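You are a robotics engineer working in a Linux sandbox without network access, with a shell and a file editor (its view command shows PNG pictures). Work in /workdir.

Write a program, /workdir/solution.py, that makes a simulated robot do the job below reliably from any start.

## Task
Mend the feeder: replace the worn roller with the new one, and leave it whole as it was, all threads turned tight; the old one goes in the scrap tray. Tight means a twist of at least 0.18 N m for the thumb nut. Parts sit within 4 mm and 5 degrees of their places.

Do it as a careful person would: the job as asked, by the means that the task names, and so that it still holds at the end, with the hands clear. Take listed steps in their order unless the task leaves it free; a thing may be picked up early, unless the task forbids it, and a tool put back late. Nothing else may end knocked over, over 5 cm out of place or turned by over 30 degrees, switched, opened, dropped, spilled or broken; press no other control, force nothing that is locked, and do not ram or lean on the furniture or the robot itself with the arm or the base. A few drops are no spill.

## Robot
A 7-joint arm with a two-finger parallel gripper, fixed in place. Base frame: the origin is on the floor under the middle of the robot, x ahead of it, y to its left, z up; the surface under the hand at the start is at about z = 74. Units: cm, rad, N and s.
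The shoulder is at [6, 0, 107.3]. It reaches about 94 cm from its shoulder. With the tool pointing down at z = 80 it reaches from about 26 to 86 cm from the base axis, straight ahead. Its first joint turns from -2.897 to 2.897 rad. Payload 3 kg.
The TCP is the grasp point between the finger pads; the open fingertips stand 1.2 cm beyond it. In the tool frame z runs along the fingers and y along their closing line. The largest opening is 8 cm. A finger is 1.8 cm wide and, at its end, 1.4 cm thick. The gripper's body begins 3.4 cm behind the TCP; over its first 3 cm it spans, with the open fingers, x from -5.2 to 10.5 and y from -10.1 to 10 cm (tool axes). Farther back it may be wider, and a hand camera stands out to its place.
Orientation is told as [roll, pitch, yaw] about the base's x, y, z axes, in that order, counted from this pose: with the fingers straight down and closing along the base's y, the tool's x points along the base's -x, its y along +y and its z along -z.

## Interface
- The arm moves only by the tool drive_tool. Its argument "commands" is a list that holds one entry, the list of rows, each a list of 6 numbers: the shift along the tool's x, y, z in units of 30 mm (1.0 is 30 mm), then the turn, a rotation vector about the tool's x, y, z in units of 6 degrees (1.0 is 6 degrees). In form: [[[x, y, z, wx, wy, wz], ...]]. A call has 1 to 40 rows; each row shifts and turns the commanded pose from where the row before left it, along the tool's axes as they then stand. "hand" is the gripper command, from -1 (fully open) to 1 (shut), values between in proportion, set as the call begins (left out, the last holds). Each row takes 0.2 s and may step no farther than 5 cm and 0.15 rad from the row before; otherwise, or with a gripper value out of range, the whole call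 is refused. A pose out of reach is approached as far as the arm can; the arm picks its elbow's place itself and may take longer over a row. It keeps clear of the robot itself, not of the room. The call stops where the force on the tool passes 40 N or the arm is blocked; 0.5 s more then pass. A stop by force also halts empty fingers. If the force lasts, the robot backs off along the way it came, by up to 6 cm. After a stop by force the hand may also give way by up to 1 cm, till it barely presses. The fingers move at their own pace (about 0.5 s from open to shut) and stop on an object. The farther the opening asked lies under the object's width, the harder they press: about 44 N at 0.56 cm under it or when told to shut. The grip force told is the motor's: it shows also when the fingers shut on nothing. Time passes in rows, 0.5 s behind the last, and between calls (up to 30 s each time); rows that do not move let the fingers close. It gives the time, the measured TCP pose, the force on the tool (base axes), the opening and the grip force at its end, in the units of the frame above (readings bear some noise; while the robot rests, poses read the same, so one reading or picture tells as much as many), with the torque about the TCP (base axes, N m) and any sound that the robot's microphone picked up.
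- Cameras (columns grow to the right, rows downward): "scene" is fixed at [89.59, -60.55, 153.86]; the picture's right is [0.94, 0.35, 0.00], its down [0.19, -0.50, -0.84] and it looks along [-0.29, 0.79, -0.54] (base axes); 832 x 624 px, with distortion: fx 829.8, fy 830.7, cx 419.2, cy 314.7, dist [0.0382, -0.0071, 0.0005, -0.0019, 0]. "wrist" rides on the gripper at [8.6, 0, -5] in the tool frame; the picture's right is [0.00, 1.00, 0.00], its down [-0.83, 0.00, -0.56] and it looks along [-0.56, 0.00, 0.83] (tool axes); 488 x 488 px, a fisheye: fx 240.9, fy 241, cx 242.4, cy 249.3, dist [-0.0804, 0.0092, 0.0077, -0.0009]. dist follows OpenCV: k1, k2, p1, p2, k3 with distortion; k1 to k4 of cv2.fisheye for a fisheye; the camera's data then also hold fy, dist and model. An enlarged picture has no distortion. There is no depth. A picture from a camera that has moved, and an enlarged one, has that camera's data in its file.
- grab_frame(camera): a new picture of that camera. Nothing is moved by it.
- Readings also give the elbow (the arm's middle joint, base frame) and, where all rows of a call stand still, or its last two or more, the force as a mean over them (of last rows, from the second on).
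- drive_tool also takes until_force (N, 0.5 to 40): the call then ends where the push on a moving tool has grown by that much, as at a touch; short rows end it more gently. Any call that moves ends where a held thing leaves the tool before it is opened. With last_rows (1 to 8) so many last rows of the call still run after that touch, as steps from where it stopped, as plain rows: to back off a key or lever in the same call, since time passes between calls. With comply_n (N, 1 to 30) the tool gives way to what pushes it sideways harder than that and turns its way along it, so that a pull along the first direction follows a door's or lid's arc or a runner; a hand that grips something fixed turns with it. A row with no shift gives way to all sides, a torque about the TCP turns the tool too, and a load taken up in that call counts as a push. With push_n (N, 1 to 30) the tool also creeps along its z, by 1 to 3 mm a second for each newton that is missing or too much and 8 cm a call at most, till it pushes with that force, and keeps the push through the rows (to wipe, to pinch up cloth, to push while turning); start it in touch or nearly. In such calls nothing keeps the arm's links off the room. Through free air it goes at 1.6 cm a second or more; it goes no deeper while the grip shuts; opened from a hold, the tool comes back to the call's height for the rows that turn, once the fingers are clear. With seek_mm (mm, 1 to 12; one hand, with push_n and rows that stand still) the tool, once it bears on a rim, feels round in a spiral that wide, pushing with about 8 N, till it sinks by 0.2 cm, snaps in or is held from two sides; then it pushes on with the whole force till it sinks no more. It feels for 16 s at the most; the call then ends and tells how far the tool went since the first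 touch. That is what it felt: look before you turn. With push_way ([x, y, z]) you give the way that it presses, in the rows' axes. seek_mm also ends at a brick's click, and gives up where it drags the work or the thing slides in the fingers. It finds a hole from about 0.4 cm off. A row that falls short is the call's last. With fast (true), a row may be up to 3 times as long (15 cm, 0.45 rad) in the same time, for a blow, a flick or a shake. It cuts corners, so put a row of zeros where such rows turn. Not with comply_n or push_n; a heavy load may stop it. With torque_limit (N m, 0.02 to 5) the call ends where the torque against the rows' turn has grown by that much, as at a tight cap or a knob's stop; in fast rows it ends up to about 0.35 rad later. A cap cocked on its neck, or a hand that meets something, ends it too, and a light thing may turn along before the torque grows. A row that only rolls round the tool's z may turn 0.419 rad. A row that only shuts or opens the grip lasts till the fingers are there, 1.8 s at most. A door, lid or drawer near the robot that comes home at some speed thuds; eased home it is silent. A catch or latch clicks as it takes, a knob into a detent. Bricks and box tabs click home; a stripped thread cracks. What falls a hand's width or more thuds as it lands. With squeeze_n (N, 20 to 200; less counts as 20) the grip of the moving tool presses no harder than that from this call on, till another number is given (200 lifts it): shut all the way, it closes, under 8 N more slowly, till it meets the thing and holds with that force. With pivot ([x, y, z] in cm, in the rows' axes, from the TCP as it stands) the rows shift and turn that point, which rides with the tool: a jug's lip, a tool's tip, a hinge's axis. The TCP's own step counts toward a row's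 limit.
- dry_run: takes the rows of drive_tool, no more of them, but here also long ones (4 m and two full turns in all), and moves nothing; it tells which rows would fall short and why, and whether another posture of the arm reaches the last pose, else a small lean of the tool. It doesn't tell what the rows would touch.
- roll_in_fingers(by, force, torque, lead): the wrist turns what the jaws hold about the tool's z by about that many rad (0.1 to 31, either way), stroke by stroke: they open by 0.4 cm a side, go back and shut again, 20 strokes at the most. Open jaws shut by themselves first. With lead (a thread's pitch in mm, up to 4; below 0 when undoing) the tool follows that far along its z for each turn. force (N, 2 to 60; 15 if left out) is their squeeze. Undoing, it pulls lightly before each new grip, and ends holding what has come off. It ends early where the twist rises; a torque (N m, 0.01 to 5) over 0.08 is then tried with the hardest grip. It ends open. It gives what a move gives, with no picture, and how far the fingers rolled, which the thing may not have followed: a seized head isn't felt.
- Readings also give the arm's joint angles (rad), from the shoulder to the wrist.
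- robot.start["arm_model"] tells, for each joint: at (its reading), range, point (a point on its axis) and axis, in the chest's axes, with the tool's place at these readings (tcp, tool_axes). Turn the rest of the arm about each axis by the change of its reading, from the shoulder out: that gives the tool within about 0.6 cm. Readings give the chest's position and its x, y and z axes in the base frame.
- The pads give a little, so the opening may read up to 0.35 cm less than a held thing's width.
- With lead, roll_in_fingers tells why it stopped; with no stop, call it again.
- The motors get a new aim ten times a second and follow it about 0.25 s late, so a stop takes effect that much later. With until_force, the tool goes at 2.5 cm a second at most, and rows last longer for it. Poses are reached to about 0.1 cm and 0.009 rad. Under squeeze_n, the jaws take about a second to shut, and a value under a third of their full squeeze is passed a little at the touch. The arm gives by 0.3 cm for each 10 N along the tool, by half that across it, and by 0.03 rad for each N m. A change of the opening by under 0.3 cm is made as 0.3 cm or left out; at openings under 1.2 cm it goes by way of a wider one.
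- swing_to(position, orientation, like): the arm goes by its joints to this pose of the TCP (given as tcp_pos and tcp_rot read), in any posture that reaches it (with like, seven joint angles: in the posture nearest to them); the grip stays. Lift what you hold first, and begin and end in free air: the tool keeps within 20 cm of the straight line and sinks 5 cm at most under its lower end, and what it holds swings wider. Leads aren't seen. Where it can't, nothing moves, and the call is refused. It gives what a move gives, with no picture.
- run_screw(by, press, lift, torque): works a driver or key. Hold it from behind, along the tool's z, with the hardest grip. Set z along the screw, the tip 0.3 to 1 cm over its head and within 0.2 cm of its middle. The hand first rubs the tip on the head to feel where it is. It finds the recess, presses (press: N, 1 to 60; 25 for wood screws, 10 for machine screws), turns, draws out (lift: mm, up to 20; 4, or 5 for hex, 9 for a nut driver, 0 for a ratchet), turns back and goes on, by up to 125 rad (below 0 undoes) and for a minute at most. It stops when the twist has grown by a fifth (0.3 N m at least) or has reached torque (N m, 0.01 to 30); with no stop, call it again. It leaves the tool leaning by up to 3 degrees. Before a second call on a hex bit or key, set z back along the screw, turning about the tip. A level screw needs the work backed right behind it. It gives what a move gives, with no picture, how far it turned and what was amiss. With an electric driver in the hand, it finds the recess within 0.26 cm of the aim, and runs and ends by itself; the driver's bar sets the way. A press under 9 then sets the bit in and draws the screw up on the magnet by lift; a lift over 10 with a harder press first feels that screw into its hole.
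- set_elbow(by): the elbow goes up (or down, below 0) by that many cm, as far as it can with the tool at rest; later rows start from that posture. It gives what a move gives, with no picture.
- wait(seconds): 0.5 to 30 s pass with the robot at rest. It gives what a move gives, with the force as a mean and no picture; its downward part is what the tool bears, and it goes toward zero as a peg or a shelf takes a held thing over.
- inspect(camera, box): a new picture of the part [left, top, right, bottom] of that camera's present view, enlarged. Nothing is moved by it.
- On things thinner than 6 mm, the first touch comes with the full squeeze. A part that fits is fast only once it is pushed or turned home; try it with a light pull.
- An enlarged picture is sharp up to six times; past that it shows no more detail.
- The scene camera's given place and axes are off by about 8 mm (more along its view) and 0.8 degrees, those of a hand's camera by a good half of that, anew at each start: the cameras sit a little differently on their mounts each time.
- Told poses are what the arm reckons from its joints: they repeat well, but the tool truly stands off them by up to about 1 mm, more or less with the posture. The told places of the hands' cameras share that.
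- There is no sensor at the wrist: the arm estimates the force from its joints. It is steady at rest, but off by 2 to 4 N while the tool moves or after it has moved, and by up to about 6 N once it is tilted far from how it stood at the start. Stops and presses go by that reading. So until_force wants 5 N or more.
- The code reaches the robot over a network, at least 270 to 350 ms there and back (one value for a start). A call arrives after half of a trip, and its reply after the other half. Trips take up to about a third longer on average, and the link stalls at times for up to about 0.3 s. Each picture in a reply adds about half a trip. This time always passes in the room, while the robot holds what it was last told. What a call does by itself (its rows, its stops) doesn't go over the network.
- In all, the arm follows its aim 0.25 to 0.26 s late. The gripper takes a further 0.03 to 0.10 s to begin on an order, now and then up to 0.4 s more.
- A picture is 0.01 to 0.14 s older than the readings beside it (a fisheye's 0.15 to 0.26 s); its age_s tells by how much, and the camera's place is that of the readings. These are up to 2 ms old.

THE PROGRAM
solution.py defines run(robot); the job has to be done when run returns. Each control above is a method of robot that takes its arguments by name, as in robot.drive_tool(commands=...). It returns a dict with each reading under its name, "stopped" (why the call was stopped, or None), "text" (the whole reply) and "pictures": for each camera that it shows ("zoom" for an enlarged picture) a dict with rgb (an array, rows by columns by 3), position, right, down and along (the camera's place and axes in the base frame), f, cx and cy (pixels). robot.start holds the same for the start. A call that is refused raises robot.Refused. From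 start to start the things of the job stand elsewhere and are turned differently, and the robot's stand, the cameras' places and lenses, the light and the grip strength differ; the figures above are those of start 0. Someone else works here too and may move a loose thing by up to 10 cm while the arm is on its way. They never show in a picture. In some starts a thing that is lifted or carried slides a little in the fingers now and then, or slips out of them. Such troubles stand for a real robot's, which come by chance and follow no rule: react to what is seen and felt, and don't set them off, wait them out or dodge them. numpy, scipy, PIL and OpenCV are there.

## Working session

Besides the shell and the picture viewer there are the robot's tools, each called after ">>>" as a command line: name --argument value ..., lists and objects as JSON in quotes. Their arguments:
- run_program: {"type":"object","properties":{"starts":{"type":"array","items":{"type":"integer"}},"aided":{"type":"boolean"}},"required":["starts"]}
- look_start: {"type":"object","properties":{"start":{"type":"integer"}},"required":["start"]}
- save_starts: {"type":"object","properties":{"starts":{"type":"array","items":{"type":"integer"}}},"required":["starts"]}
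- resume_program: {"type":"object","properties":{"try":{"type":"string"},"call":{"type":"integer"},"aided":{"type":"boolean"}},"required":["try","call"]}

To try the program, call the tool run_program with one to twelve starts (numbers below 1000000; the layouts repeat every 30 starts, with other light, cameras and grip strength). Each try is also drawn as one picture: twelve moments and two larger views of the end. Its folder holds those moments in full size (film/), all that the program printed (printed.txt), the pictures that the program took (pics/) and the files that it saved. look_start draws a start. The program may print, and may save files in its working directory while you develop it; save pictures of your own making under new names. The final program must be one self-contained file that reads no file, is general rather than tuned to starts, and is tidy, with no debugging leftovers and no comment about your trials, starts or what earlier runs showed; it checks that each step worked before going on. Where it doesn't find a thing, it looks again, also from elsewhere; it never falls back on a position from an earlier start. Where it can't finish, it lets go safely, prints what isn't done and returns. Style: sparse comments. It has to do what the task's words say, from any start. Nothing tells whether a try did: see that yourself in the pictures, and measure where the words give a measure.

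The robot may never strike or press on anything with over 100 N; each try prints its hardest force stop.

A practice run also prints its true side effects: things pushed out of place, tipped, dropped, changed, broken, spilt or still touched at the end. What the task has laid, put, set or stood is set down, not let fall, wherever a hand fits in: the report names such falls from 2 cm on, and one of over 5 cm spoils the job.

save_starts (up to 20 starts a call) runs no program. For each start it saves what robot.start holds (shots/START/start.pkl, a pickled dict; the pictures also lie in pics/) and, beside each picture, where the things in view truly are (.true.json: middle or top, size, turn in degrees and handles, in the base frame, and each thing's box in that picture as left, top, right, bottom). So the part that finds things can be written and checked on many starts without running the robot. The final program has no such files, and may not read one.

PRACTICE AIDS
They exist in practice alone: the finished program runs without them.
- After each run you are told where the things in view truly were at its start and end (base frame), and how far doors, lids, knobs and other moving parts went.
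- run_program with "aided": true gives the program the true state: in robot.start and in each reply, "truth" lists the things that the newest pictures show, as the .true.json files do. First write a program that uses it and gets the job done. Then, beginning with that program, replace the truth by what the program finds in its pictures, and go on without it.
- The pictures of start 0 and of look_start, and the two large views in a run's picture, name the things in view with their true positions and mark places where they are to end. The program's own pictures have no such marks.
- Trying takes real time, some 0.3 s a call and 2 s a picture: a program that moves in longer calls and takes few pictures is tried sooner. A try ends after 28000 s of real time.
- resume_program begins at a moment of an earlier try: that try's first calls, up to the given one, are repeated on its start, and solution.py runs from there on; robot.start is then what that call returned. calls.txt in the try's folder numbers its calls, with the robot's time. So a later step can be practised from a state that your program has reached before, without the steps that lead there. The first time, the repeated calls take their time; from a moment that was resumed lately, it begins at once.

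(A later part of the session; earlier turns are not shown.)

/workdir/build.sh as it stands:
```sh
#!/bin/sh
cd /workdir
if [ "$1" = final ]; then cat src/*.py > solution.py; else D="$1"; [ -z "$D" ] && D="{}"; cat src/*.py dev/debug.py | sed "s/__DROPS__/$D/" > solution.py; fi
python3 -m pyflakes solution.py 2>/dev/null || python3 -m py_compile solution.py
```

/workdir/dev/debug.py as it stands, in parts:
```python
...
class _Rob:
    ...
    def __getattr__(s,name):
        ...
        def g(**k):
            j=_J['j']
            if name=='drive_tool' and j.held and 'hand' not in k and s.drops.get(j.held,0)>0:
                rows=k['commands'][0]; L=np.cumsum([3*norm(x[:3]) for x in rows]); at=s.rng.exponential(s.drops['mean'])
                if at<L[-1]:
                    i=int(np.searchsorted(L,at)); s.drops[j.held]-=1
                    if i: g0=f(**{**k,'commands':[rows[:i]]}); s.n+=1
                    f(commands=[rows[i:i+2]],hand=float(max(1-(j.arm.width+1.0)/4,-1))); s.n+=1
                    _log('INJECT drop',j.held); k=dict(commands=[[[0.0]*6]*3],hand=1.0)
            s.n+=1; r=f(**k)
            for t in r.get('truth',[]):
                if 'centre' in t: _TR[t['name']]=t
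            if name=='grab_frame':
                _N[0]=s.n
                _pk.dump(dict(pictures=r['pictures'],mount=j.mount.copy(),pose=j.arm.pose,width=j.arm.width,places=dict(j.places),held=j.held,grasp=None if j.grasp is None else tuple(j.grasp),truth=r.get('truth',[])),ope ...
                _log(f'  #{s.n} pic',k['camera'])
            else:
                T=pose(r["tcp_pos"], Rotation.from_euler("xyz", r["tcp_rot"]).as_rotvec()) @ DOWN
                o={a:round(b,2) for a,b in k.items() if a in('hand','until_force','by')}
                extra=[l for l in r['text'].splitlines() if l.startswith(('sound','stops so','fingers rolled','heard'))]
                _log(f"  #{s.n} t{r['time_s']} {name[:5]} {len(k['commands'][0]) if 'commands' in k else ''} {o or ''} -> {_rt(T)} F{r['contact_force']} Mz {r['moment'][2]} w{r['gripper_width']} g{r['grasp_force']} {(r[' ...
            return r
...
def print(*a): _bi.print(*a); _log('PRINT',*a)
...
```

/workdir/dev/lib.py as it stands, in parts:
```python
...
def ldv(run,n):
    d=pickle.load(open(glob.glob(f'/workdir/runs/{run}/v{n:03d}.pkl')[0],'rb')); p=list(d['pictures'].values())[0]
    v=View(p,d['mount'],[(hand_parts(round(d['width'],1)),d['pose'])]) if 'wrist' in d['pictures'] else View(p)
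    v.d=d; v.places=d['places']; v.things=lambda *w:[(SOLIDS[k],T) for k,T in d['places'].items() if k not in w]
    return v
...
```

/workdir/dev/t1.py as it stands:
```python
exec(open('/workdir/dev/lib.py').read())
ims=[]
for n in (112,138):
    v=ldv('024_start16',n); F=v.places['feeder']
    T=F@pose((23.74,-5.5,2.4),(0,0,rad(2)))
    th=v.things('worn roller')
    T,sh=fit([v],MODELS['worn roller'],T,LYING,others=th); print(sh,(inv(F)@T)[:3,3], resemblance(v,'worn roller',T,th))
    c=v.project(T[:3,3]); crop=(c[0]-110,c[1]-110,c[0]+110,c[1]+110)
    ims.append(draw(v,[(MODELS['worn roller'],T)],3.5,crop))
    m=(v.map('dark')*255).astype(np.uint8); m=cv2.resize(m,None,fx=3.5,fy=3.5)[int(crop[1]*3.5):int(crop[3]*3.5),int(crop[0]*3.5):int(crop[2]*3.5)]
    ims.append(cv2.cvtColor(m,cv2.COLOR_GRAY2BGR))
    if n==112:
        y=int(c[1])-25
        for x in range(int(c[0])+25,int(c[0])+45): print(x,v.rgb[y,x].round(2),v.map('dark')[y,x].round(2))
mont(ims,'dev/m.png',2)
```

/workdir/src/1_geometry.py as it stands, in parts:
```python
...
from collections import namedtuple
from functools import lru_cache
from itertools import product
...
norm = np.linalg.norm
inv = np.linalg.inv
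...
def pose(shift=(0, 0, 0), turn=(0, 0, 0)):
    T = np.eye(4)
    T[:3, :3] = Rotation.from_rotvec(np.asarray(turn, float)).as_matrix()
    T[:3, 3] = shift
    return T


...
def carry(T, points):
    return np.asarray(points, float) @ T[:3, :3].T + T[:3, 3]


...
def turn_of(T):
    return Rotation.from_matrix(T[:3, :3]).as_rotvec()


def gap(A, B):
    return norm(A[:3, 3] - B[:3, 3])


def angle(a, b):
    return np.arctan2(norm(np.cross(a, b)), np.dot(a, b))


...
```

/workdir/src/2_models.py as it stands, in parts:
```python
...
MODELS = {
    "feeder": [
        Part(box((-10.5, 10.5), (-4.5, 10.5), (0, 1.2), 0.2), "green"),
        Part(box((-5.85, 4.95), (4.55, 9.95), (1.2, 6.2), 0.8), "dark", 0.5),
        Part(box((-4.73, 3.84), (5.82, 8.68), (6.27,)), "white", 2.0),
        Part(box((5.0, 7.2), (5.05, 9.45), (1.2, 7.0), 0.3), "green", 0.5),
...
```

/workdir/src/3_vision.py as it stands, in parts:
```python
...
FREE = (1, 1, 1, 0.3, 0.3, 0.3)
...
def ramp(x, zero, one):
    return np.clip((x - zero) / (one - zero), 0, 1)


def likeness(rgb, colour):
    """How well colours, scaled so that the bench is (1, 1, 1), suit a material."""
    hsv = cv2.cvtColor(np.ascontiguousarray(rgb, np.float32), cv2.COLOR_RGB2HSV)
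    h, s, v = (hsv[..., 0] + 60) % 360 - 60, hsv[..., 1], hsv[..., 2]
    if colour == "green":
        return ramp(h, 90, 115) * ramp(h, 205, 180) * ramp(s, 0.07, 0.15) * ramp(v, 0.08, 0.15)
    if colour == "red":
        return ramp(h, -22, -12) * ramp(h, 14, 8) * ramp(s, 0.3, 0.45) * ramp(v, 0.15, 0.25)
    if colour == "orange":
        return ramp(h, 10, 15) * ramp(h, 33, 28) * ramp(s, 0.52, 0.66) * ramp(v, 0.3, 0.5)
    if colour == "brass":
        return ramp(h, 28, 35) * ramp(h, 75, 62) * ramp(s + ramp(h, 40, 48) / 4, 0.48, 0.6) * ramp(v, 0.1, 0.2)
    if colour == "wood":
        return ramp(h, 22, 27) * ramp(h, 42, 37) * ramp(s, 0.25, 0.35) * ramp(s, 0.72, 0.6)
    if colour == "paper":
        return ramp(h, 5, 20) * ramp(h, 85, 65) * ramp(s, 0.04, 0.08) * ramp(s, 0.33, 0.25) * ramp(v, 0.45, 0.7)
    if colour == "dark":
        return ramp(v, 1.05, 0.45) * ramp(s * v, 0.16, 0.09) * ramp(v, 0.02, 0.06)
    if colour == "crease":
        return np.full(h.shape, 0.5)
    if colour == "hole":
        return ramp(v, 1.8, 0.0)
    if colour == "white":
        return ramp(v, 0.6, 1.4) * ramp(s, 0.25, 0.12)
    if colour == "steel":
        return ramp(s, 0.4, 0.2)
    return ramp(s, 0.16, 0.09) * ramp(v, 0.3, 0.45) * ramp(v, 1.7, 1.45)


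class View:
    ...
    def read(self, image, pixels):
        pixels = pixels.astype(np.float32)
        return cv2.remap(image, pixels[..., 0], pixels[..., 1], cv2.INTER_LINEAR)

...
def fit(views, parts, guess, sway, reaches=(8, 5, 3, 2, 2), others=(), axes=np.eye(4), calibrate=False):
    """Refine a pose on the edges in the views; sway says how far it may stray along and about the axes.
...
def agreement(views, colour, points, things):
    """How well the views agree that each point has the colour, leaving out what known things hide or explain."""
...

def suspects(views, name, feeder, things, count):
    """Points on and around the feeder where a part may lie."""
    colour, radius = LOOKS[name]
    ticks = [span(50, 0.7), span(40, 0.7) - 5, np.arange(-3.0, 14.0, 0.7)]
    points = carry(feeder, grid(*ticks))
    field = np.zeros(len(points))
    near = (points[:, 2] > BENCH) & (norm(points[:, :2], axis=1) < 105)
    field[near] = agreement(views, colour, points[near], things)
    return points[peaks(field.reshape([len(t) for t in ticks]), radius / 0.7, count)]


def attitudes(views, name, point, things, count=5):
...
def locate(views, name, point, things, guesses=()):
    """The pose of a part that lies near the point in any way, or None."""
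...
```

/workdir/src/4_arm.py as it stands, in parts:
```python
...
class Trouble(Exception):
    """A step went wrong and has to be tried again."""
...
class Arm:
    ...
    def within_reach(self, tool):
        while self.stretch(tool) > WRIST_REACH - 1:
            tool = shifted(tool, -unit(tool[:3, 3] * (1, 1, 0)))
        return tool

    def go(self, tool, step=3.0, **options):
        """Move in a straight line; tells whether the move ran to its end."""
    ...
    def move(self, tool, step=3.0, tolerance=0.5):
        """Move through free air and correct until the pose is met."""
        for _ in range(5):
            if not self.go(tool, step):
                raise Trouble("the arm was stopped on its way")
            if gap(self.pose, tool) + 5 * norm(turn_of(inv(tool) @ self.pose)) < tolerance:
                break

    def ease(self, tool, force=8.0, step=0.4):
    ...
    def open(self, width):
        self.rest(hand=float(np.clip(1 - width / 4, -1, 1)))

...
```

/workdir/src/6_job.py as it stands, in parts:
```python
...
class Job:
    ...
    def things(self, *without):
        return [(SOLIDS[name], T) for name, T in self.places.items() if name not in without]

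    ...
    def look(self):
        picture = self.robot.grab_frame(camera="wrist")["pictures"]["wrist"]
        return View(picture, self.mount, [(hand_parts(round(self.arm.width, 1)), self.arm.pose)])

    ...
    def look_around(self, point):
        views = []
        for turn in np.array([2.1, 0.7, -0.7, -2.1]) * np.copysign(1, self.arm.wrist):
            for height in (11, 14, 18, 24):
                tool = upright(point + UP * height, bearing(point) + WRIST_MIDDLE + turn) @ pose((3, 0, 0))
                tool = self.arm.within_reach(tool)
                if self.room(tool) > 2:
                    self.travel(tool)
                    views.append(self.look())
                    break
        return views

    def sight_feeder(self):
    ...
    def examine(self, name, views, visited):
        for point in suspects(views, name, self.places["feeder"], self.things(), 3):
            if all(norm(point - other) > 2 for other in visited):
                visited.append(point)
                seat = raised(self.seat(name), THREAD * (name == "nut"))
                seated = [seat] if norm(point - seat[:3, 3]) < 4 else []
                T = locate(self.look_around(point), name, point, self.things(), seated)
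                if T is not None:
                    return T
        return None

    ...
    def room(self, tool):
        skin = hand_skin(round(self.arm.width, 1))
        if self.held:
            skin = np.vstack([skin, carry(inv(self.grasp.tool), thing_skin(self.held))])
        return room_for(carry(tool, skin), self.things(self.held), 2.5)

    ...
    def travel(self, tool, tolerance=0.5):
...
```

View /workdir/dev/m.png

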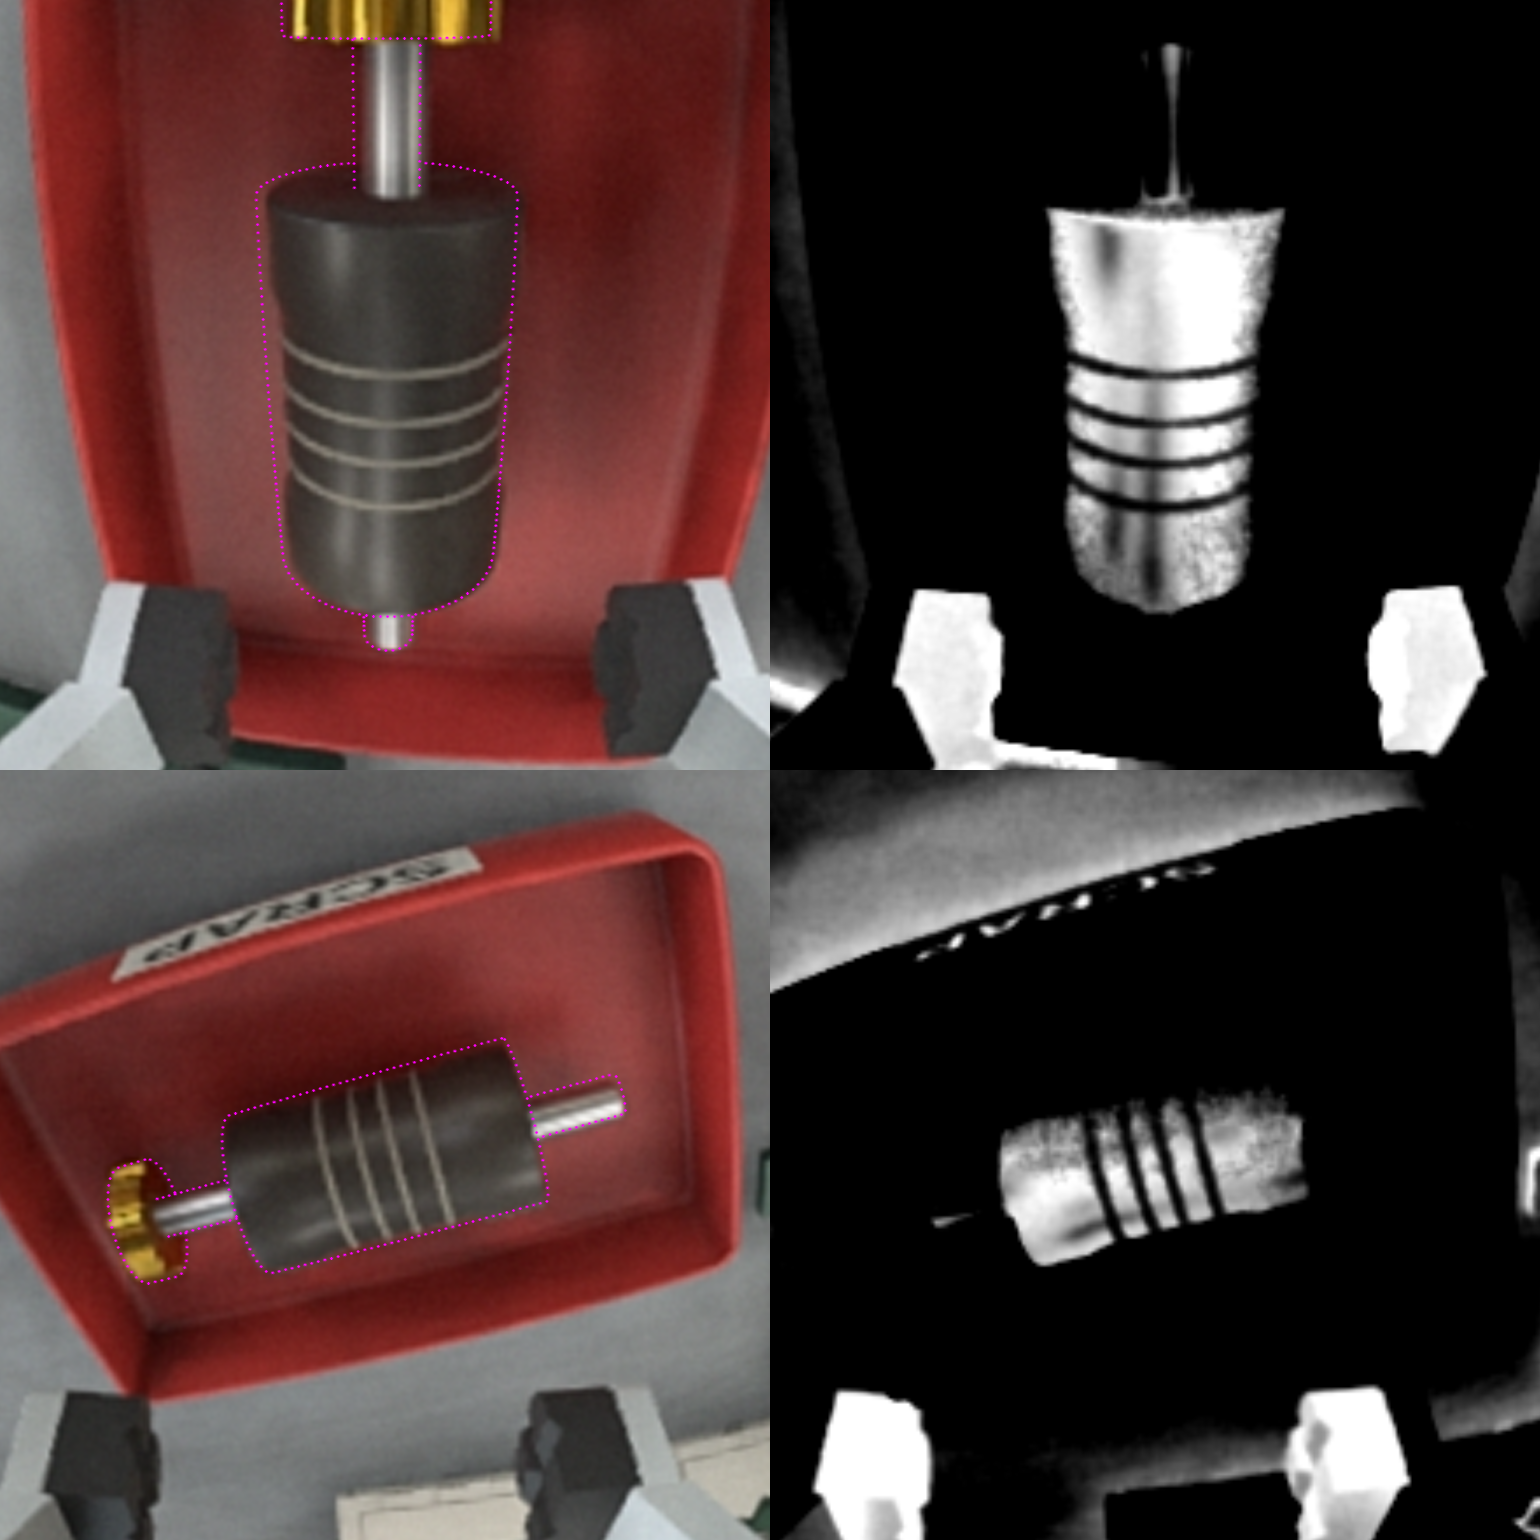

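```bash
cd /workdir && python3 - <<'E'
import re
def sub(p,a,b):
    s=open(p).read(); assert s.count(a)==1,(p,a,s.count(a)); open(p,'w').write(s.replace(a,b))
sub('src/3_vision.py','''        return ramp(v, 1.05, 0.45) * ramp(s * v, 0.16, 0.09) * ramp(v, 0.02, 0.06)
''','''        grey, reddened = ramp(s * v, 0.16, 0.09), ramp(abs(h - 5), 25, 15) * ramp(s, 0.56, 0.42)
        return ramp(v, 1.05, 0.45) * np.maximum(grey, reddened) * ramp(v, 0.02, 0.06)
''')
sub('src/3_vision.py','''def suspects(views, name, feeder, things, count):
    """Points on and around the feeder where a part may lie."""''','''def suspects(views, name, feeder, last, things, count):
    """Points on and around the feeder where a part may lie; those near its last pose count for more."""''')
sub('src/3_vision.py','''    field[near] = agreement(views, colour, points[near], things)
''','''    field[near] = agreement(views, colour, points[near], things)
    if last is not None:
        field *= 0.15 + 0.85 * ramp(norm(points[:, :2] - last[:2, 3], axis=1), 25, 5)
''')
sub('src/6_job.py','suspects(views, name, self.places["feeder"], self.things(), 3)','suspects(views, name, self.places["feeder"], self.lost[name], self.things(), 3)')
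sub('src/4_arm.py','''            if not self.go(tool, step):
                raise Trouble("the arm was stopped on its way")
            if gap(self.pose, tool) + 5 * norm(turn_of(inv(tool) @ self.pose)) < tolerance:
                break
''','''            if not self.go(tool, step) and self.stopped:
                raise Trouble("the arm was stopped on its way")
            if mismatch(self.pose, tool) < tolerance:
                break
        if mismatch(self.pose, tool) > 1:
            raise Trouble("the arm fell short")
''')
sub('src/1_geometry.py','''def angle(a, b):''','''def mismatch(A, B):
    return gap(A, B) + 5 * norm(turn_of(inv(A) @ B))


def angle(a, b):''')
sub('src/4_arm.py','WRIST_REACH - 1:','WRIST_REACH - 2.5:')
sub('src/6_job.py','''                if self.room(tool) > 2:
                    self.travel(tool)
                    views.append(self.look())
                    break
''','''                if self.room(tool) > 2:
                    with suppress(Trouble):
                        self.travel(tool)
                    views.append(self.look())
                    break
''')
sub('src/1_geometry.py','from functools','from contextlib import suppress\nfrom functools')
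sub('dev/debug.py',"if l.startswith(('sound','stops so','fingers rolled','heard'))]","if l.startswith(('sound','stops so','fingers rolled','heard')) or 'short' in l or 'reach' in l]")
E
python3 dev/t1.py | grep -v "^2[0-9][0-9] "; cat > dev/t2.py <<'E'
exec(open('/workdir/dev/lib.py').read())
vs=[ldv('024_start16',n) for n in (114,116,118)]; v=vs[0]; F=v.places['feeder']; th=v.things()
last=F@pose((23.5,-5.9,2.4))
print(carry(inv(F),suspects(vs,'worn roller',F,last,th,3)), carry(inv(F),suspects(vs,'worn roller',F,None,th,5)))
vs=[ldv('024_start16',n) for n in (136,138,140,142)]
T=locate(vs,'worn roller',carry(F,(25.2,-5.7,2.6)),th); print((inv(F)@T).round(2), fit(vs,MODELS['worn roller'],T,FREE,others=th)[1])
E
python3 dev/t2.py
```

```text
0.48909657320872274 [23.74578647 -5.66715457  2.39994337] 0.8071000601022144
0.5228215767634855 [23.71349854 -5.71571817  2.39997635] 0.7059267471313342
[[ 22.4  -5.7   2.6]
 [ 23.8 -13.4   2.6]
 [ 12.6  -5.7   1.9]] [[22.4 -5.7  2.6]
 [21.  13.9  8.2]
 [ 7.  -0.8  5.4]
 [ 2.1  2.7  4. ]
 [49.7 15.3 13.8]]
[[ 1.   -0.03  0.   23.73]
 [ 0.03  0.98 -0.19 -5.64]
 [ 0.    0.19  0.98  2.36]
 [ 0.    0.    0.    1.  ]] 0.5151515151515151
```

```bash
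cd /workdir && ./build.sh && cat > dev/sum.sh <<'E'
#!/bin/sh
# brief log: dev/sum.sh 025_start16
grep -v -E "^  #|^calibrate|^let_go|^lift|^take_stock|^bring|^set_down|^nut_height" /workdir/runs/$1/log.txt | awk '!/^check/ || /LOST/' | cut -c1-${2:-190}
E
chmod +x dev/sum.sh
```

```text
(no output)
```

>>> run_program --starts '[16,25]' --aided true

```text
start 16: the program ran to its end; ended at 750 s after 235 calls; force stops 0; side effects: none; picture: runs/025_start16/film.png
truly, at the start (base frame, cm): new roller middle [81.8, 29.5, 76.0], turned -107.0 degrees; pressure bar middle [71.5, 0.0, 82.5], turned -90.0 degrees; thumb nut middle [71.5, -8.8, 83.2], turned -90.0 degrees; worn roller middle [71.5, -0.5, 78.5], turned -90.0 degrees; scrap tray top [65.5, -24.0, 74.4], turned -88.0 degrees
truly, at the end (base frame, cm): new roller middle [71.5, -0.5, 78.5], turned -90.0 degrees; pressure bar middle [71.6, 0.1, 82.5], turned -90.0 degrees; thumb nut middle [71.5, -8.8, 83.2], turned -105.0 degrees; worn roller middle [65.5, -24.1, 76.4], turned -89.0 degrees; scrap tray top [65.5, -23.9, 74.4], turned -88.0 degrees; roller cradle middle [60.8, 23.3, 75.8], turned -85.0 degrees; leaflet middle [94.9, -9.8, 87.3], turned -98.0 degrees
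The feeder is mended.

start 25: the program ran to its end; ended at 864 s after 305 calls; force stops 0; side effects: none; picture: runs/025_start25/film.png
truly, at the start (base frame, cm): new roller middle [64.7, 31.8, 76.5], turned 18.0 degrees; pressure bar middle [71.5, 10.0, 82.5], turned -90.0 degrees; thumb nut middle [71.5, 1.2, 83.2], turned -90.0 degrees; worn roller middle [71.5, 9.5, 78.5], turned -90.0 degrees; scrap tray top [64.2, -10.2, 74.4], turned -117.0 degrees; scrap tray middle [64.2, -10.2, 75.7], turned -117.0 degrees
truly, at the end (base frame, cm): new roller middle [71.5, 9.5, 78.5], turned -90.0 degrees; pressure bar middle [71.5, 10.1, 82.5], turned -90.0 degrees; thumb nut middle [71.5, 1.2, 83.2], turned -123.0 degrees; worn roller middle [64.0, -10.4, 76.4], turned -117.0 degrees; scrap tray top [64.3, -10.2, 74.4], turned -117.0 degrees; roller cradle middle [69.6, 31.0, 75.8], turned -96.0 degrees; leaflet middle [93.9, 2.1, 87.3], turned -98.0 degrees; scrap tray middle [64.3, -10.2, 75.7], turned -117.0 degrees
The feeder is mended.
```

```bash
cd /workdir && dev/sum.sh 025_start16 | tail -n +12; echo; dev/sum.sh 025_start25 | head -12;  dev/sum.sh 025_start25 | sed -n '/^scrap/,$p'
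```

```text
take_off bar
pick bar
plan bar cost 0.0 at [0.   0.   2.15] z [ 0. -0. -1.] open 4.2 tool [0.   0.   9.75] lean 0 w 0.79 1.5s
feel bar share 0.81 best 0.81 of 1 tool-in-thing [-0.06  0.1   2.2 ] z[ 0. -0. -1.] at [ 0.06 -0.12 11.57] x[ 1. -0. -0.] z[0. 0. 1.]
park
feel bar share 0.72 best 0.72 of 1 tool-in-thing [-0.03  0.12  2.31] z[ 0. -0. -1.] at [ -9.05 -20.96   3.65] x[ 1.   -0.01 -0.  ] z[ 0. -0.  1.]
scrap
pick worn roller
plan worn roller cost 1.4 at [-0.06  0.    0.6 ] z [ 0.1  -0.   -0.99] open 4.7 tool [-0.06 -0.07  5.09] lean 9 w 0.78 0.8s
feel worn roller share 0.59 best 0.59 of 1 tool-in-thing [0.04 0.11 0.67] z[ 0.12 -0.   -0.99] at [-0.11 -0.04 10.47] x[ 1.    0.   -0.01] z[ 0.01 -0.11  0.99]
feel worn roller share 0.62 best 0.62 of 1 tool-in-thing [-0.03  0.22  0.59] z[ 0.11 -0.   -0.99] at [23.56 -6.04  6.46] x[1.   0.02 0.01] z[-0.01 -0.12  0.99]
refit new roller
pick new roller
plan new roller cost 2.5 at [1.36 0.   0.6 ] z [-0.1  -0.   -0.99] open 6.4 tool [-28.65   9.93   2.55] lean 9 w 0.16 0.5s
plan new roller cost 2.5 at [1.36 0.   0.6 ] z [-0.1  -0.   -0.99] open 6.4 tool [-28.72  10.02   2.55] lean 9 w 0.16 0.5s
feel new roller share 0.76 best 0.76 of 1 tool-in-thing [1.38 0.11 0.65] z[-0.11  0.   -0.99] at [-30.05  10.36   3.45] x[ 0.96 -0.29 -0.01] z[-0.03 -0.12  0.99]
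feel new roller share 0.8 best 0.8 of 1 tool-in-thing [1.37 0.13 0.64] z[-0.11  0.   -0.99] at [ 0.01  0.04 10.19] x[ 1. -0.  0.] z[-0.   -0.13  0.99]
feel new roller share 0.65 best 0.65 of 1 tool-in-thing [1.42 0.13 0.69] z[-0.1  0.  -1. ] at [0.04 0.02 4.46] x[ 1.    0.   -0.01] z[ 0.01 -0.12  0.99]
refit bar
pick bar
plan bar cost 0.0 at [0.   0.   2.15] z [ 0. -0. -1.] open 4.2 tool [ -9.04 -20.99   2.85] lean 0 w 0.61 0.0s
plan bar cost 0.0 at [0.   0.   2.15] z [ 0. -0. -1.] open 4.2 tool [ -9.02 -20.92   2.85] lean 0 w 0.61 0.0s
feel bar share 0.79 best 0.79 of 1 tool-in-thing [-0.07  0.17  2.12] z[ 0.  0. -1.] at [ -8.97 -21.06   2.17] x[ 1.    0.   -0.01] z[0.01 0.   1.  ]
feel bar share 0.81 best 0.81 of 1 tool-in-thing [-0.04  0.12  2.08] z[ 0.  0. -1.] at [-0.01  0.03 11.57] x[ 1. -0.  0.] z[-0. -0.  1.]
feel bar share 0.83 best 0.83 of 1 tool-in-thing [-0.01  0.1   2.11] z[-0.  0. -1.] at [-0.03  0.06  7.57] x[ 1. -0. -0.] z[0. 0. 1.]
screw_on
refit nut
pick nut
plan nut cost 0.0 at [0.  0.  0.5] z [ 0. -0. -1.] open 5.5 tool [  6.03 -13.09   1.4 ] lean 0 w -0.03 0.3s
plan nut cost 0.0 at [0.  0.  0.5] z [ 0. -0. -1.] open 5.5 tool [  6.07 -13.06   1.4 ] lean 0 w -0.09 0.3s
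feel nut share 0.91 best 0.91 of 1 tool-in-thing [0.03 0.05 0.53] z[ 0.01  0.   -1.  ] at [  5.99 -13.01   2.45] x[ 0.55 -0.83 -0.01] z[-0.   -0.01  1.  ]
feel nut share 0.83 best 0.83 of 1 tool-in-thing [-0.02  0.08  0.51] z[ 0.01  0.   -1.  ] at [ 8.83 -0.05 11.77] x[ 0.71 -0.7   0.  ] z[-0.01 -0.    1.  ]
feel nut share 0.85 best 0.85 of 1 tool-in-thing [0.01 0.11 0.53] z[ 0.01  0.   -1.  ] at [8.76 0.02 9.92] x[ 0.71 -0.71 -0.01] z[ 0. -0.  1.]
tighten 0.52
withdraw
PRINT The feeder is mended.

survey
search tray True [20.31 -7.52  0.  ] x[-0.89  0.46  0.  ] z[-0. -0.  1.] TRUE [20.22 -7.21  1.7 ] yaw -27 tilt 0 z [74.0, 77.5]
search cradle True [-21.08  -1.93  -0.  ] x[-1.   0.1 -0. ] z[-0. -0.  1.] TRUE [-21.06  -1.68   1.8 ] yaw -6 tilt 0 z [74.0, 77.6]
suspects new roller [[-21.7  -7.1   2.6] [  6.3  16.    6.8]] 0.2s TRUE [-21.78  -6.58   2.5 ] yaw 108 tilt 53 z [72.8, 80.2]
locate new roller 4 views [-21.63  -7.15   2.39] x[-0.31  0.94  0.14] z[ 0.03 -0.14  0.99] 0 best 0.86 of 8 3.6s TRUE [-21.78  -6.58   2.5 ] yaw 108 tilt 53 z [72.8, 80.2]
search new roller True [-21.63  -7.15   2.39] x[-0.31  0.94  0.14] z[ 0.03 -0.14  0.99] TRUE [-21.78  -6.58   2.5 ] yaw 108 tilt 53 z [72.8, 80.2]
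take_off nut
unscrew
feel nut share 0.8 best 0.8 of 1 tool-in-thing [-0.01  0.08  0.49] z[ 0.  0. -1.] at [ 8.89  0.04 11.69] x[ 0.71 -0.71 -0.  ] z[ 0. -0.  1.]
park
feel nut share 0.95 best 0.95 of 1 tool-in-thing [0.05 0.13 0.54] z[ 0.01  0.   -1.  ] at [ -0.05 -12.98   3.81] x[ 0.87 -0.5  -0.01] z[ 0.01 -0.    1.  ]
take_off bar
scrap
pick worn roller
plan worn roller cost 1.4 at [-0.06  0.    0.6 ] z [ 0.1  -0.   -0.99] open 4.7 tool [-0.06 -0.07  5.09] lean 9 w 0.64 0.7s
feel worn roller share 0.61 best 0.61 of 1 tool-in-thing [-0.07  0.2   0.48] z[ 0.11  0.   -0.99] at [-0.07 -0.03 10.45] x[ 1.   -0.   -0.01] z[ 0.01 -0.12  0.99]
feel worn roller share 0.53 best 0.56 of 37 tool-in-thing [-0.07  0.13  0.44] z[ 0.11 -0.   -0.99] at [19.94 -7.28  6.37] x[ 0.89 -0.45  0.  ] z[-0.06 -0.11  0.99]
refit new roller
pick new roller
plan new roller cost 0.6 at [-0.06  0.    0.6 ] z [ 0.1  -0.   -0.99] open 6.4 tool [-21.5   -7.38   2.97] lean 16 w 2.22 0.2s
plan new roller cost 0.6 at [-0.06  0.    0.6 ] z [ 0.1  -0.   -0.99] open 6.4 tool [-21.39  -7.36   2.97] lean 16 w 2.23 0.2s
feel new roller share 0.79 best 0.79 of 1 tool-in-thing [-0.2   0.02  0.61] z[ 0.09 -0.   -1.  ] at [-21.54  -7.18   5.51] x[-0.31  0.94  0.16] z[ 0.17 -0.11  0.98]
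feel new roller share 0.82 best 0.82 of 1 tool-in-thing [-0.36  0.12  0.59] z[ 0.1 -0.  -1. ] at [ 0.17 -0.08 10.19] x[ 1.    0.01 -0.01] z[ 0.01 -0.12  0.99]
feel new roller share 0.76 best 0.76 of 1 tool-in-thing [-0.38  0.12  0.59] z[ 0.1 -0.  -1. ] at [ 0.05 -0.02  4.55] x[ 1. -0.  0.] z[-0.   -0.25  0.97]
refit bar
pick bar
plan bar cost 0.0 at [0.   0.   2.15] z [ 0. -0. -1.] open 4.2 tool [  0.07 -23.05   2.85] lean 0 w 0.58 0.0s
lose bar
check bar shown 1.00 share 0.05 res -1.00 [  0.05 -23.04   0.7 ] x[1.   0.01 0.  ] z[-0.  0.  1.] LOST TRUE [  6.86 -25.07   1.6 ] yaw -0 tilt 0 z [74.0, 77.2]
suspects bar [[  4.9 -25.3   1.9] [  8.4  -5.7   1.9] [ 14.  -12.7   2.6]] 2.0s TRUE [  6.86 -25.07   1.6 ] yaw -0 tilt 0 z [74.0, 77.2]
locate bar 4 views [  6.9  -25.21   0.7 ] x[-1. -0.  0.] z[0.   0.01 1.  ] 0 best 0.81 of 29 11.4s TRUE [  6.86 -25.07   1.6 ] yaw -0 tilt 0 z [74.0, 77.2]
search bar True [  6.9  -25.21   0.7 ] x[ 1.  0. -0.] z[0.   0.01 1.  ] TRUE [  6.86 -25.07   1.6 ] yaw -0 tilt 0 z [74.0, 77.2]
plan bar cost 0.0 at [0.   0.   2.15] z [ 0. -0. -1.] open 4.2 tool [  6.9  -25.18   2.85] lean 1 w 0.73 0.0s
plan bar cost 0.0 at [0.   0.   2.15] z [ 0. -0. -1.] open 4.2 tool [  6.9  -25.16   2.85] lean 1 w 0.73 0.0s
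feel bar share 0.79 best 0.79 of 1 tool-in-thing [-0.01  0.13  2.16] z[ 0. -0. -1.] at [  6.93 -25.37   2.21] x[ 1.    0.01 -0.  ] z[0.   0.01 1.  ]
feel bar share 0.83 best 0.83 of 1 tool-in-thing [-0.02  0.15  2.15] z[ 0. -0. -1.] at [ 0.06  0.02 11.49] x[1.   0.   0.01] z[-0.01 -0.    1.  ]
feel bar share 0.79 best 0.79 of 1 tool-in-thing [-0.03  0.13  2.14] z[ 0.  0. -1.] at [-0.01  0.02  7.62] x[ 1.    0.01 -0.  ] z[0. 0. 1.]
screw_on
refit nut
pick nut
plan nut cost 0.0 at [0.  0.  0.5] z [ 0. -0. -1.] open 5.5 tool [  0.16 -13.08   1.4 ] lean 0 w 0.01 0.3s
plan nut cost 0.0 at [0.  0.  0.5] z [ 0. -0. -1.] open 5.5 tool [  0.18 -13.13   1.4 ] lean 0 w 0.05 0.3s
feel nut share 0.92 best 0.92 of 1 tool-in-thing [0.2  0.08 0.49] z[ 0.  0. -1.] at [ -0.05 -13.04   3.5 ] x[ 0.84 -0.54 -0.01] z[ 0.01 -0.    1.  ]
feel nut share 0.75 best 0.75 of 1 tool-in-thing [0.19 0.09 0.45] z[ 0.  0. -1.] at [ 8.77  0.06 11.68] x[ 0.71 -0.71 -0.  ] z[ 0. -0.  1.]
feel nut share 0.81 best 0.81 of 1 tool-in-thing [0.14 0.08 0.39] z[-0.01  0.   -1.  ] at [8.79 0.04 9.93] x[ 0.71 -0.7   0.01] z[-0.01  0.    1.  ]
tighten 0.22
tighten 0.44
withdraw
PRINT The feeder is mended.
```

>>> run_program --starts '[21,22,23,24,26,27,28,29,10,3,14,9]'

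```text
start 21: the program ran to its end; ended at 982 s after 325 calls; force stops 0; side effects: none; picture: runs/026_start21/film.png
truly, at the start (base frame, cm): new roller middle [56.2, 60.2, 76.0], turned 49.0 degrees; pressure bar middle [61.2, 47.0, 82.5], turned -45.0 degrees; thumb nut middle [67.4, 40.8, 83.2], turned -45.0 degrees; worn roller middle [61.5, 46.7, 78.5], turned -45.0 degrees; scrap tray top [79.5, 29.6, 74.4], turned -45.0 degrees
truly, at the end (base frame, cm): new roller middle [61.6, 46.6, 78.5], turned -45.0 degrees; pressure bar middle [61.1, 47.1, 82.5], turned -45.0 degrees; thumb nut middle [67.4, 40.8, 83.2], turned -85.0 degrees; worn roller middle [79.9, 29.8, 76.4], turned -45.0 degrees; scrap tray top [79.5, 29.6, 74.4], turned -45.0 degrees; leaflet middle [83.3, 54.7, 87.3], turned -48.0 degrees; roller cradle middle [44.1, 66.4, 75.8], turned -54.0 degrees
The feeder is mended.

start 22: the program ran to its end; ended at 1407 s after 473 calls; force stops 0; side effects: none; picture: runs/026_start22/film.png
truly, at the start (base frame, cm): new roller middle [55.0, 45.2, 76.0], turned -97.0 degrees; pressure bar middle [71.5, 35.0, 82.5], turned -90.0 degrees; thumb nut middle [71.5, 26.2, 83.2], turned -90.0 degrees; worn roller middle [71.5, 34.5, 78.5], turned -90.0 degrees; scrap tray top [85.2, 8.6, 74.4], turned -81.0 degrees
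truly, at the end (base frame, cm): new roller middle [55.0, 45.2, 76.0], turned -97.0 degrees; pressure bar middle [50.6, 20.0, 75.6], turned -89.0 degrees; thumb nut middle [60.5, 20.0, 74.9], turned 105.0 degrees; worn roller middle [85.0, 8.4, 76.4], turned -81.0 degrees; scrap tray top [85.3, 8.6, 74.4], turned -81.0 degrees; leaflet middle [94.9, 42.6, 87.3], turned -92.0 degrees; roller cradle middle [67.9, 56.6, 75.8], turned -62.0 degrees
Trying to fit the new roller: the worn roller was not found.
Trying to fit the new roller: the worn roller was not found.
Trying to fit the new roller: the worn roller was not found.
Trying to fit the new roller: the worn roller was not found.
Trying to fit the new roller: the worn roller was not found.
Trying to fit the new roller: the worn roller was not found.
Not done: fit the new roller; put the pressure bar back; screw the thumb nut on tight.

start 23: the program ran to its end; ended at 741 s after 246 calls; force stops 0; side effects: none; picture: runs/026_start23/film.png
truly, at the start (base frame, cm): new roller middle [73.8, 24.3, 76.0], turned -15.0 degrees; pressure bar middle [71.5, 10.0, 82.5], turned -90.0 degrees; thumb nut middle [71.5, 1.2, 83.2], turned -90.0 degrees; worn roller middle [71.5, 9.5, 78.5], turned -90.0 degrees; scrap tray top [67.2, -17.5, 74.4], turned -74.0 degrees
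truly, at the end (base frame, cm): new roller middle [73.8, 24.3, 76.0], turned -15.0 degrees; pressure bar middle [54.5, 18.9, 75.6], turned -90.0 degrees; thumb nut middle [58.5, 0.9, 74.9], turned -90.0 degrees; worn roller middle [67.1, -17.8, 76.4], turned -74.0 degrees; scrap tray top [67.2, -17.5, 74.4], turned -74.0 degrees; leaflet middle [96.5, 14.3, 87.3], turned -88.0 degrees; roller cradle middle [65.6, 36.8, 75.8], turned -92.0 degrees
Trying to fit the new roller: the new roller was missed.
Trying to fit the new roller: the new roller was missed.
Trying to fit the new roller: the new roller was missed.
Trying to fit the new roller: the new roller was missed.
Trying to fit the new roller: the new roller was missed.
Trying to fit the new roller: the new roller was missed.
Not done: fit the new roller; put the pressure bar back; screw the thumb nut on tight.

start 24: the program ran to its end; ended at 992 s after 358 calls; force stops 0; side effects: none; picture: runs/026_start24/film.png
truly, at the start (base frame, cm): new roller middle [55.1, 29.8, 76.0], turned -151.0 degrees; pressure bar middle [76.5, 20.0, 82.5], turned -90.0 degrees; thumb nut middle [76.5, 11.2, 83.2], turned -90.0 degrees; worn roller middle [76.5, 19.5, 78.5], turned -90.0 degrees; scrap tray top [79.9, -2.0, 74.4], turned -83.0 degrees
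truly, at the end (base frame, cm): new roller middle [76.5, 19.4, 78.5], turned -90.0 degrees; pressure bar middle [76.5, 20.0, 82.5], turned -90.0 degrees; thumb nut middle [76.5, 11.2, 83.2], turned -66.0 degrees; worn roller middle [80.2, -2.1, 76.4], turned -83.0 degrees; scrap tray top [79.9, -2.0, 74.4], turned -83.0 degrees; roller cradle middle [75.6, 44.8, 75.8], turned -89.0 degrees; leaflet middle [102.1, 16.1, 87.3], turned -89.0 degrees
Trying to screw the thumb nut on tight: the nut slipped out of the fingers.
The feeder is mended.

start 26: the program ran to its end; ended at 857 s after 266 calls; force stops 0; side effects: none; picture: runs/026_start26/film.png
truly, at the start (base frame, cm): new roller middle [9.3, 61.0, 76.0], turned 178.0 degrees; pressure bar middle [5.0, 71.5, 82.5], turned 0.0 degrees; thumb nut middle [13.8, 71.5, 83.2], turned 0.0 degrees; worn roller middle [5.5, 71.5, 78.5], turned 0.0 degrees; scrap tray top [30.6, 64.0, 74.4], turned -2.0 degrees; scrap tray middle [30.6, 64.0, 75.7], turned -2.0 degrees
truly, at the end (base frame, cm): new roller middle [5.6, 71.5, 78.5], turned 0.0 degrees; pressure bar middle [4.9, 71.5, 82.5], turned 0.0 degrees; thumb nut middle [13.8, 71.5, 83.2], turned 134.0 degrees; worn roller middle [30.8, 64.1, 76.4], turned -3.0 degrees; scrap tray top [30.6, 64.0, 74.4], turned -2.0 degrees; leaflet middle [1.1, 94.8, 87.3], turned 2.0 degrees; roller cradle middle [-21.7, 65.6, 75.8], turned 3.0 degrees
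Trying to screw the thumb nut on tight: the nut is not on the stud.
The feeder is mended.

start 27: the program ran to its end; ended at 789 s after 253 calls; force stops 0; side effects: none; picture: runs/026_start27/film.png
truly, at the start (base frame, cm): new roller middle [35.8, 56.7, 76.0], turned -178.0 degrees; pressure bar middle [50.6, 57.6, 82.5], turned -45.0 degrees; thumb nut middle [56.8, 51.4, 83.2], turned -45.0 degrees; worn roller middle [50.9, 57.3, 78.5], turned -45.0 degrees; scrap tray top [68.5, 43.0, 74.4], turned -36.0 degrees
truly, at the end (base frame, cm): new roller middle [51.0, 57.3, 78.5], turned -45.0 degrees; pressure bar middle [50.6, 57.7, 82.5], turned -45.0 degrees; thumb nut middle [56.8, 51.4, 83.2], turned -73.0 degrees; worn roller middle [68.7, 43.1, 76.4], turned -36.0 degrees; scrap tray top [68.5, 43.1, 74.4], turned -36.0 degrees; leaflet middle [68.1, 74.3, 87.3], turned -45.0 degrees; roller cradle middle [30.7, 75.6, 75.8], turned -47.0 degrees
The feeder is mended.

start 28: the program ran to its end; ended at 908 s after 318 calls; force stops 0; side effects: none; picture: runs/026_start28/film.png
truly, at the start (base frame, cm): new roller middle [88.3, 29.5, 76.0], turned -57.0 degrees; pressure bar middle [76.5, 0.0, 82.5], turned -90.0 degrees; thumb nut middle [76.5, -8.8, 83.2], turned -90.0 degrees; worn roller middle [76.5, -0.5, 78.5], turned -90.0 degrees; scrap tray top [71.1, -25.0, 74.4], turned -119.0 degrees; roller cradle middle [73.8, 22.9, 75.8], turned -126.0 degrees
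truly, at the end (base frame, cm): new roller middle [76.5, -0.5, 78.5], turned -90.0 degrees; pressure bar middle [76.5, 0.0, 82.5], turned -90.0 degrees; thumb nut middle [76.5, -8.8, 83.2], turned -131.0 degrees; worn roller middle [71.1, -25.2, 76.4], turned -119.0 degrees; scrap tray top [71.2, -25.0, 74.4], turned -119.0 degrees; leaflet middle [99.1, -2.3, 87.3], turned -90.0 degrees; roller cradle middle [73.8, 22.9, 75.8], turned -126.0 degrees
The feeder is mended.

start 29: the program ran to its end; ended at 912 s after 313 calls; force stops 0; side effects: none; picture: runs/026_start29/film.png
truly, at the start (base frame, cm): new roller middle [34.6, 67.6, 76.0], turned 96.0 degrees; pressure bar middle [57.6, 57.6, 82.5], turned -45.0 degrees; thumb nut middle [63.9, 51.4, 83.2], turned -45.0 degrees; worn roller middle [58.0, 57.3, 78.5], turned -45.0 degrees; scrap tray top [68.8, 37.5, 74.4], turned -60.0 degrees
truly, at the end (base frame, cm): new roller middle [57.9, 57.3, 78.5], turned -45.0 degrees; pressure bar middle [57.6, 57.7, 82.5], turned -45.0 degrees; thumb nut middle [63.9, 51.4, 83.2], turned -71.0 degrees; worn roller middle [69.0, 37.4, 76.4], turned -60.0 degrees; scrap tray top [68.8, 37.6, 74.4], turned -60.0 degrees; leaflet middle [68.0, 78.8, 87.3], turned -48.0 degrees; roller cradle middle [44.4, 79.1, 75.8], turned -52.0 degrees; scrap tray middle [68.8, 37.6, 75.7], turned -60.0 degrees
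Trying to screw the thumb nut on tight: the nut is not on the stud.
The feeder is mended.

start 10: the program ran to its end; ended at 945 s after 336 calls; force stops 0; side effects: none; picture: runs/026_start10/film.png
truly, at the start (base frame, cm): new roller middle [88.0, 24.8, 76.0], turned -85.0 degrees; pressure bar middle [71.5, -5.0, 82.5], turned -90.0 degrees; thumb nut middle [71.5, -13.8, 83.2], turned -90.0 degrees; worn roller middle [71.5, -5.5, 78.5], turned -90.0 degrees; scrap tray top [76.0, -31.8, 74.4], turned -78.0 degrees
truly, at the end (base frame, cm): new roller middle [71.5, -5.7, 78.5], turned -90.0 degrees; pressure bar middle [71.5, -5.0, 82.5], turned -90.0 degrees; thumb nut middle [71.5, -13.8, 83.2], turned -129.0 degrees; worn roller middle [76.5, -32.0, 76.4], turned -77.0 degrees; scrap tray top [76.0, -31.8, 74.4], turned -78.0 degrees; roller cradle middle [62.9, 11.4, 75.8], turned -100.0 degrees; leaflet middle [97.3, -5.8, 87.3], turned -88.0 degrees
The feeder is mended.

start 3: the program ran to its end; ended at 845 s after 271 calls; force stops 0; side effects: none; picture: runs/026_start3/film.png
truly, at the start (base frame, cm): new roller middle [76.4, 4.0, 76.0], turned 178.0 degrees; pressure bar middle [71.5, -10.0, 82.5], turned -90.0 degrees; thumb nut middle [71.5, -18.8, 83.2], turned -90.0 degrees; worn roller middle [71.5, -10.5, 78.5], turned -90.0 degrees; scrap tray top [74.0, -40.6, 74.4], turned -59.0 degrees
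truly, at the end (base frame, cm): new roller middle [71.6, -10.7, 78.5], turned -90.0 degrees; pressure bar middle [71.6, -9.9, 82.5], turned -90.0 degrees; thumb nut middle [71.5, -18.8, 83.2], turned -128.0 degrees; worn roller middle [73.9, -40.8, 76.4], turned -59.0 degrees; scrap tray top [74.0, -40.6, 74.4], turned -59.0 degrees; leaflet middle [97.9, -9.4, 87.3], turned -90.0 degrees; roller cradle middle [74.5, 18.6, 75.8], turned -110.0 degrees
The feeder is mended.

start 14: the program ran to its end; ended at 782 s after 256 calls; force stops 0; side effects: none; picture: runs/026_start14/film.png
truly, at the start (base frame, cm): new roller middle [80.3, 8.9, 76.0], turned 27.0 degrees; pressure bar middle [71.5, -5.0, 82.5], turned -90.0 degrees; thumb nut middle [71.5, -13.8, 83.2], turned -90.0 degrees; worn roller middle [71.5, -5.5, 78.5], turned -90.0 degrees; scrap tray top [60.9, -24.2, 74.4], turned -61.0 degrees; roller cradle middle [69.2, 20.4, 75.8], turned -106.0 degrees
truly, at the end (base frame, cm): new roller middle [71.5, -5.4, 78.5], turned -90.0 degrees; pressure bar middle [71.5, -4.9, 82.5], turned -90.0 degrees; thumb nut middle [71.5, -13.8, 83.2], turned -133.0 degrees; worn roller middle [61.3, -24.3, 76.4], turned 119.0 degrees; scrap tray top [61.0, -24.3, 74.4], turned -61.0 degrees; leaflet middle [98.1, -2.3, 87.3], turned -91.0 degrees; roller cradle middle [69.2, 20.4, 75.8], turned -106.0 degrees; scrap tray middle [61.0, -24.3, 75.7], turned -61.0 degrees
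The feeder is mended.

start 9: the program ran to its end; ended at 867 s after 275 calls; force stops 0; side effects: none; picture: runs/026_start9/film.png
truly, at the start (base frame, cm): new roller middle [70.7, 24.4, 76.0], turned 13.0 degrees; pressure bar middle [71.5, 5.0, 82.5], turned -90.0 degrees; thumb nut middle [71.5, -3.8, 83.2], turned -90.0 degrees; worn roller middle [71.5, 4.5, 78.5], turned -90.0 degrees; scrap tray top [67.8, -23.0, 74.4], turned -86.0 degrees; scrap tray middle [67.8, -23.0, 75.7], turned -86.0 degrees
truly, at the end (base frame, cm): new roller middle [71.5, 4.5, 78.5], turned -90.0 degrees; pressure bar middle [71.5, 5.0, 82.5], turned -90.0 degrees; thumb nut middle [71.5, -3.8, 83.2], turned -116.0 degrees; worn roller middle [68.1, -23.2, 76.4], turned -86.0 degrees; scrap tray top [67.8, -23.0, 74.4], turned -86.0 degrees; leaflet middle [94.3, -4.8, 87.3], turned -94.0 degrees; roller cradle middle [78.7, 30.3, 75.8], turned -56.0 degrees
The feeder is mended.
```

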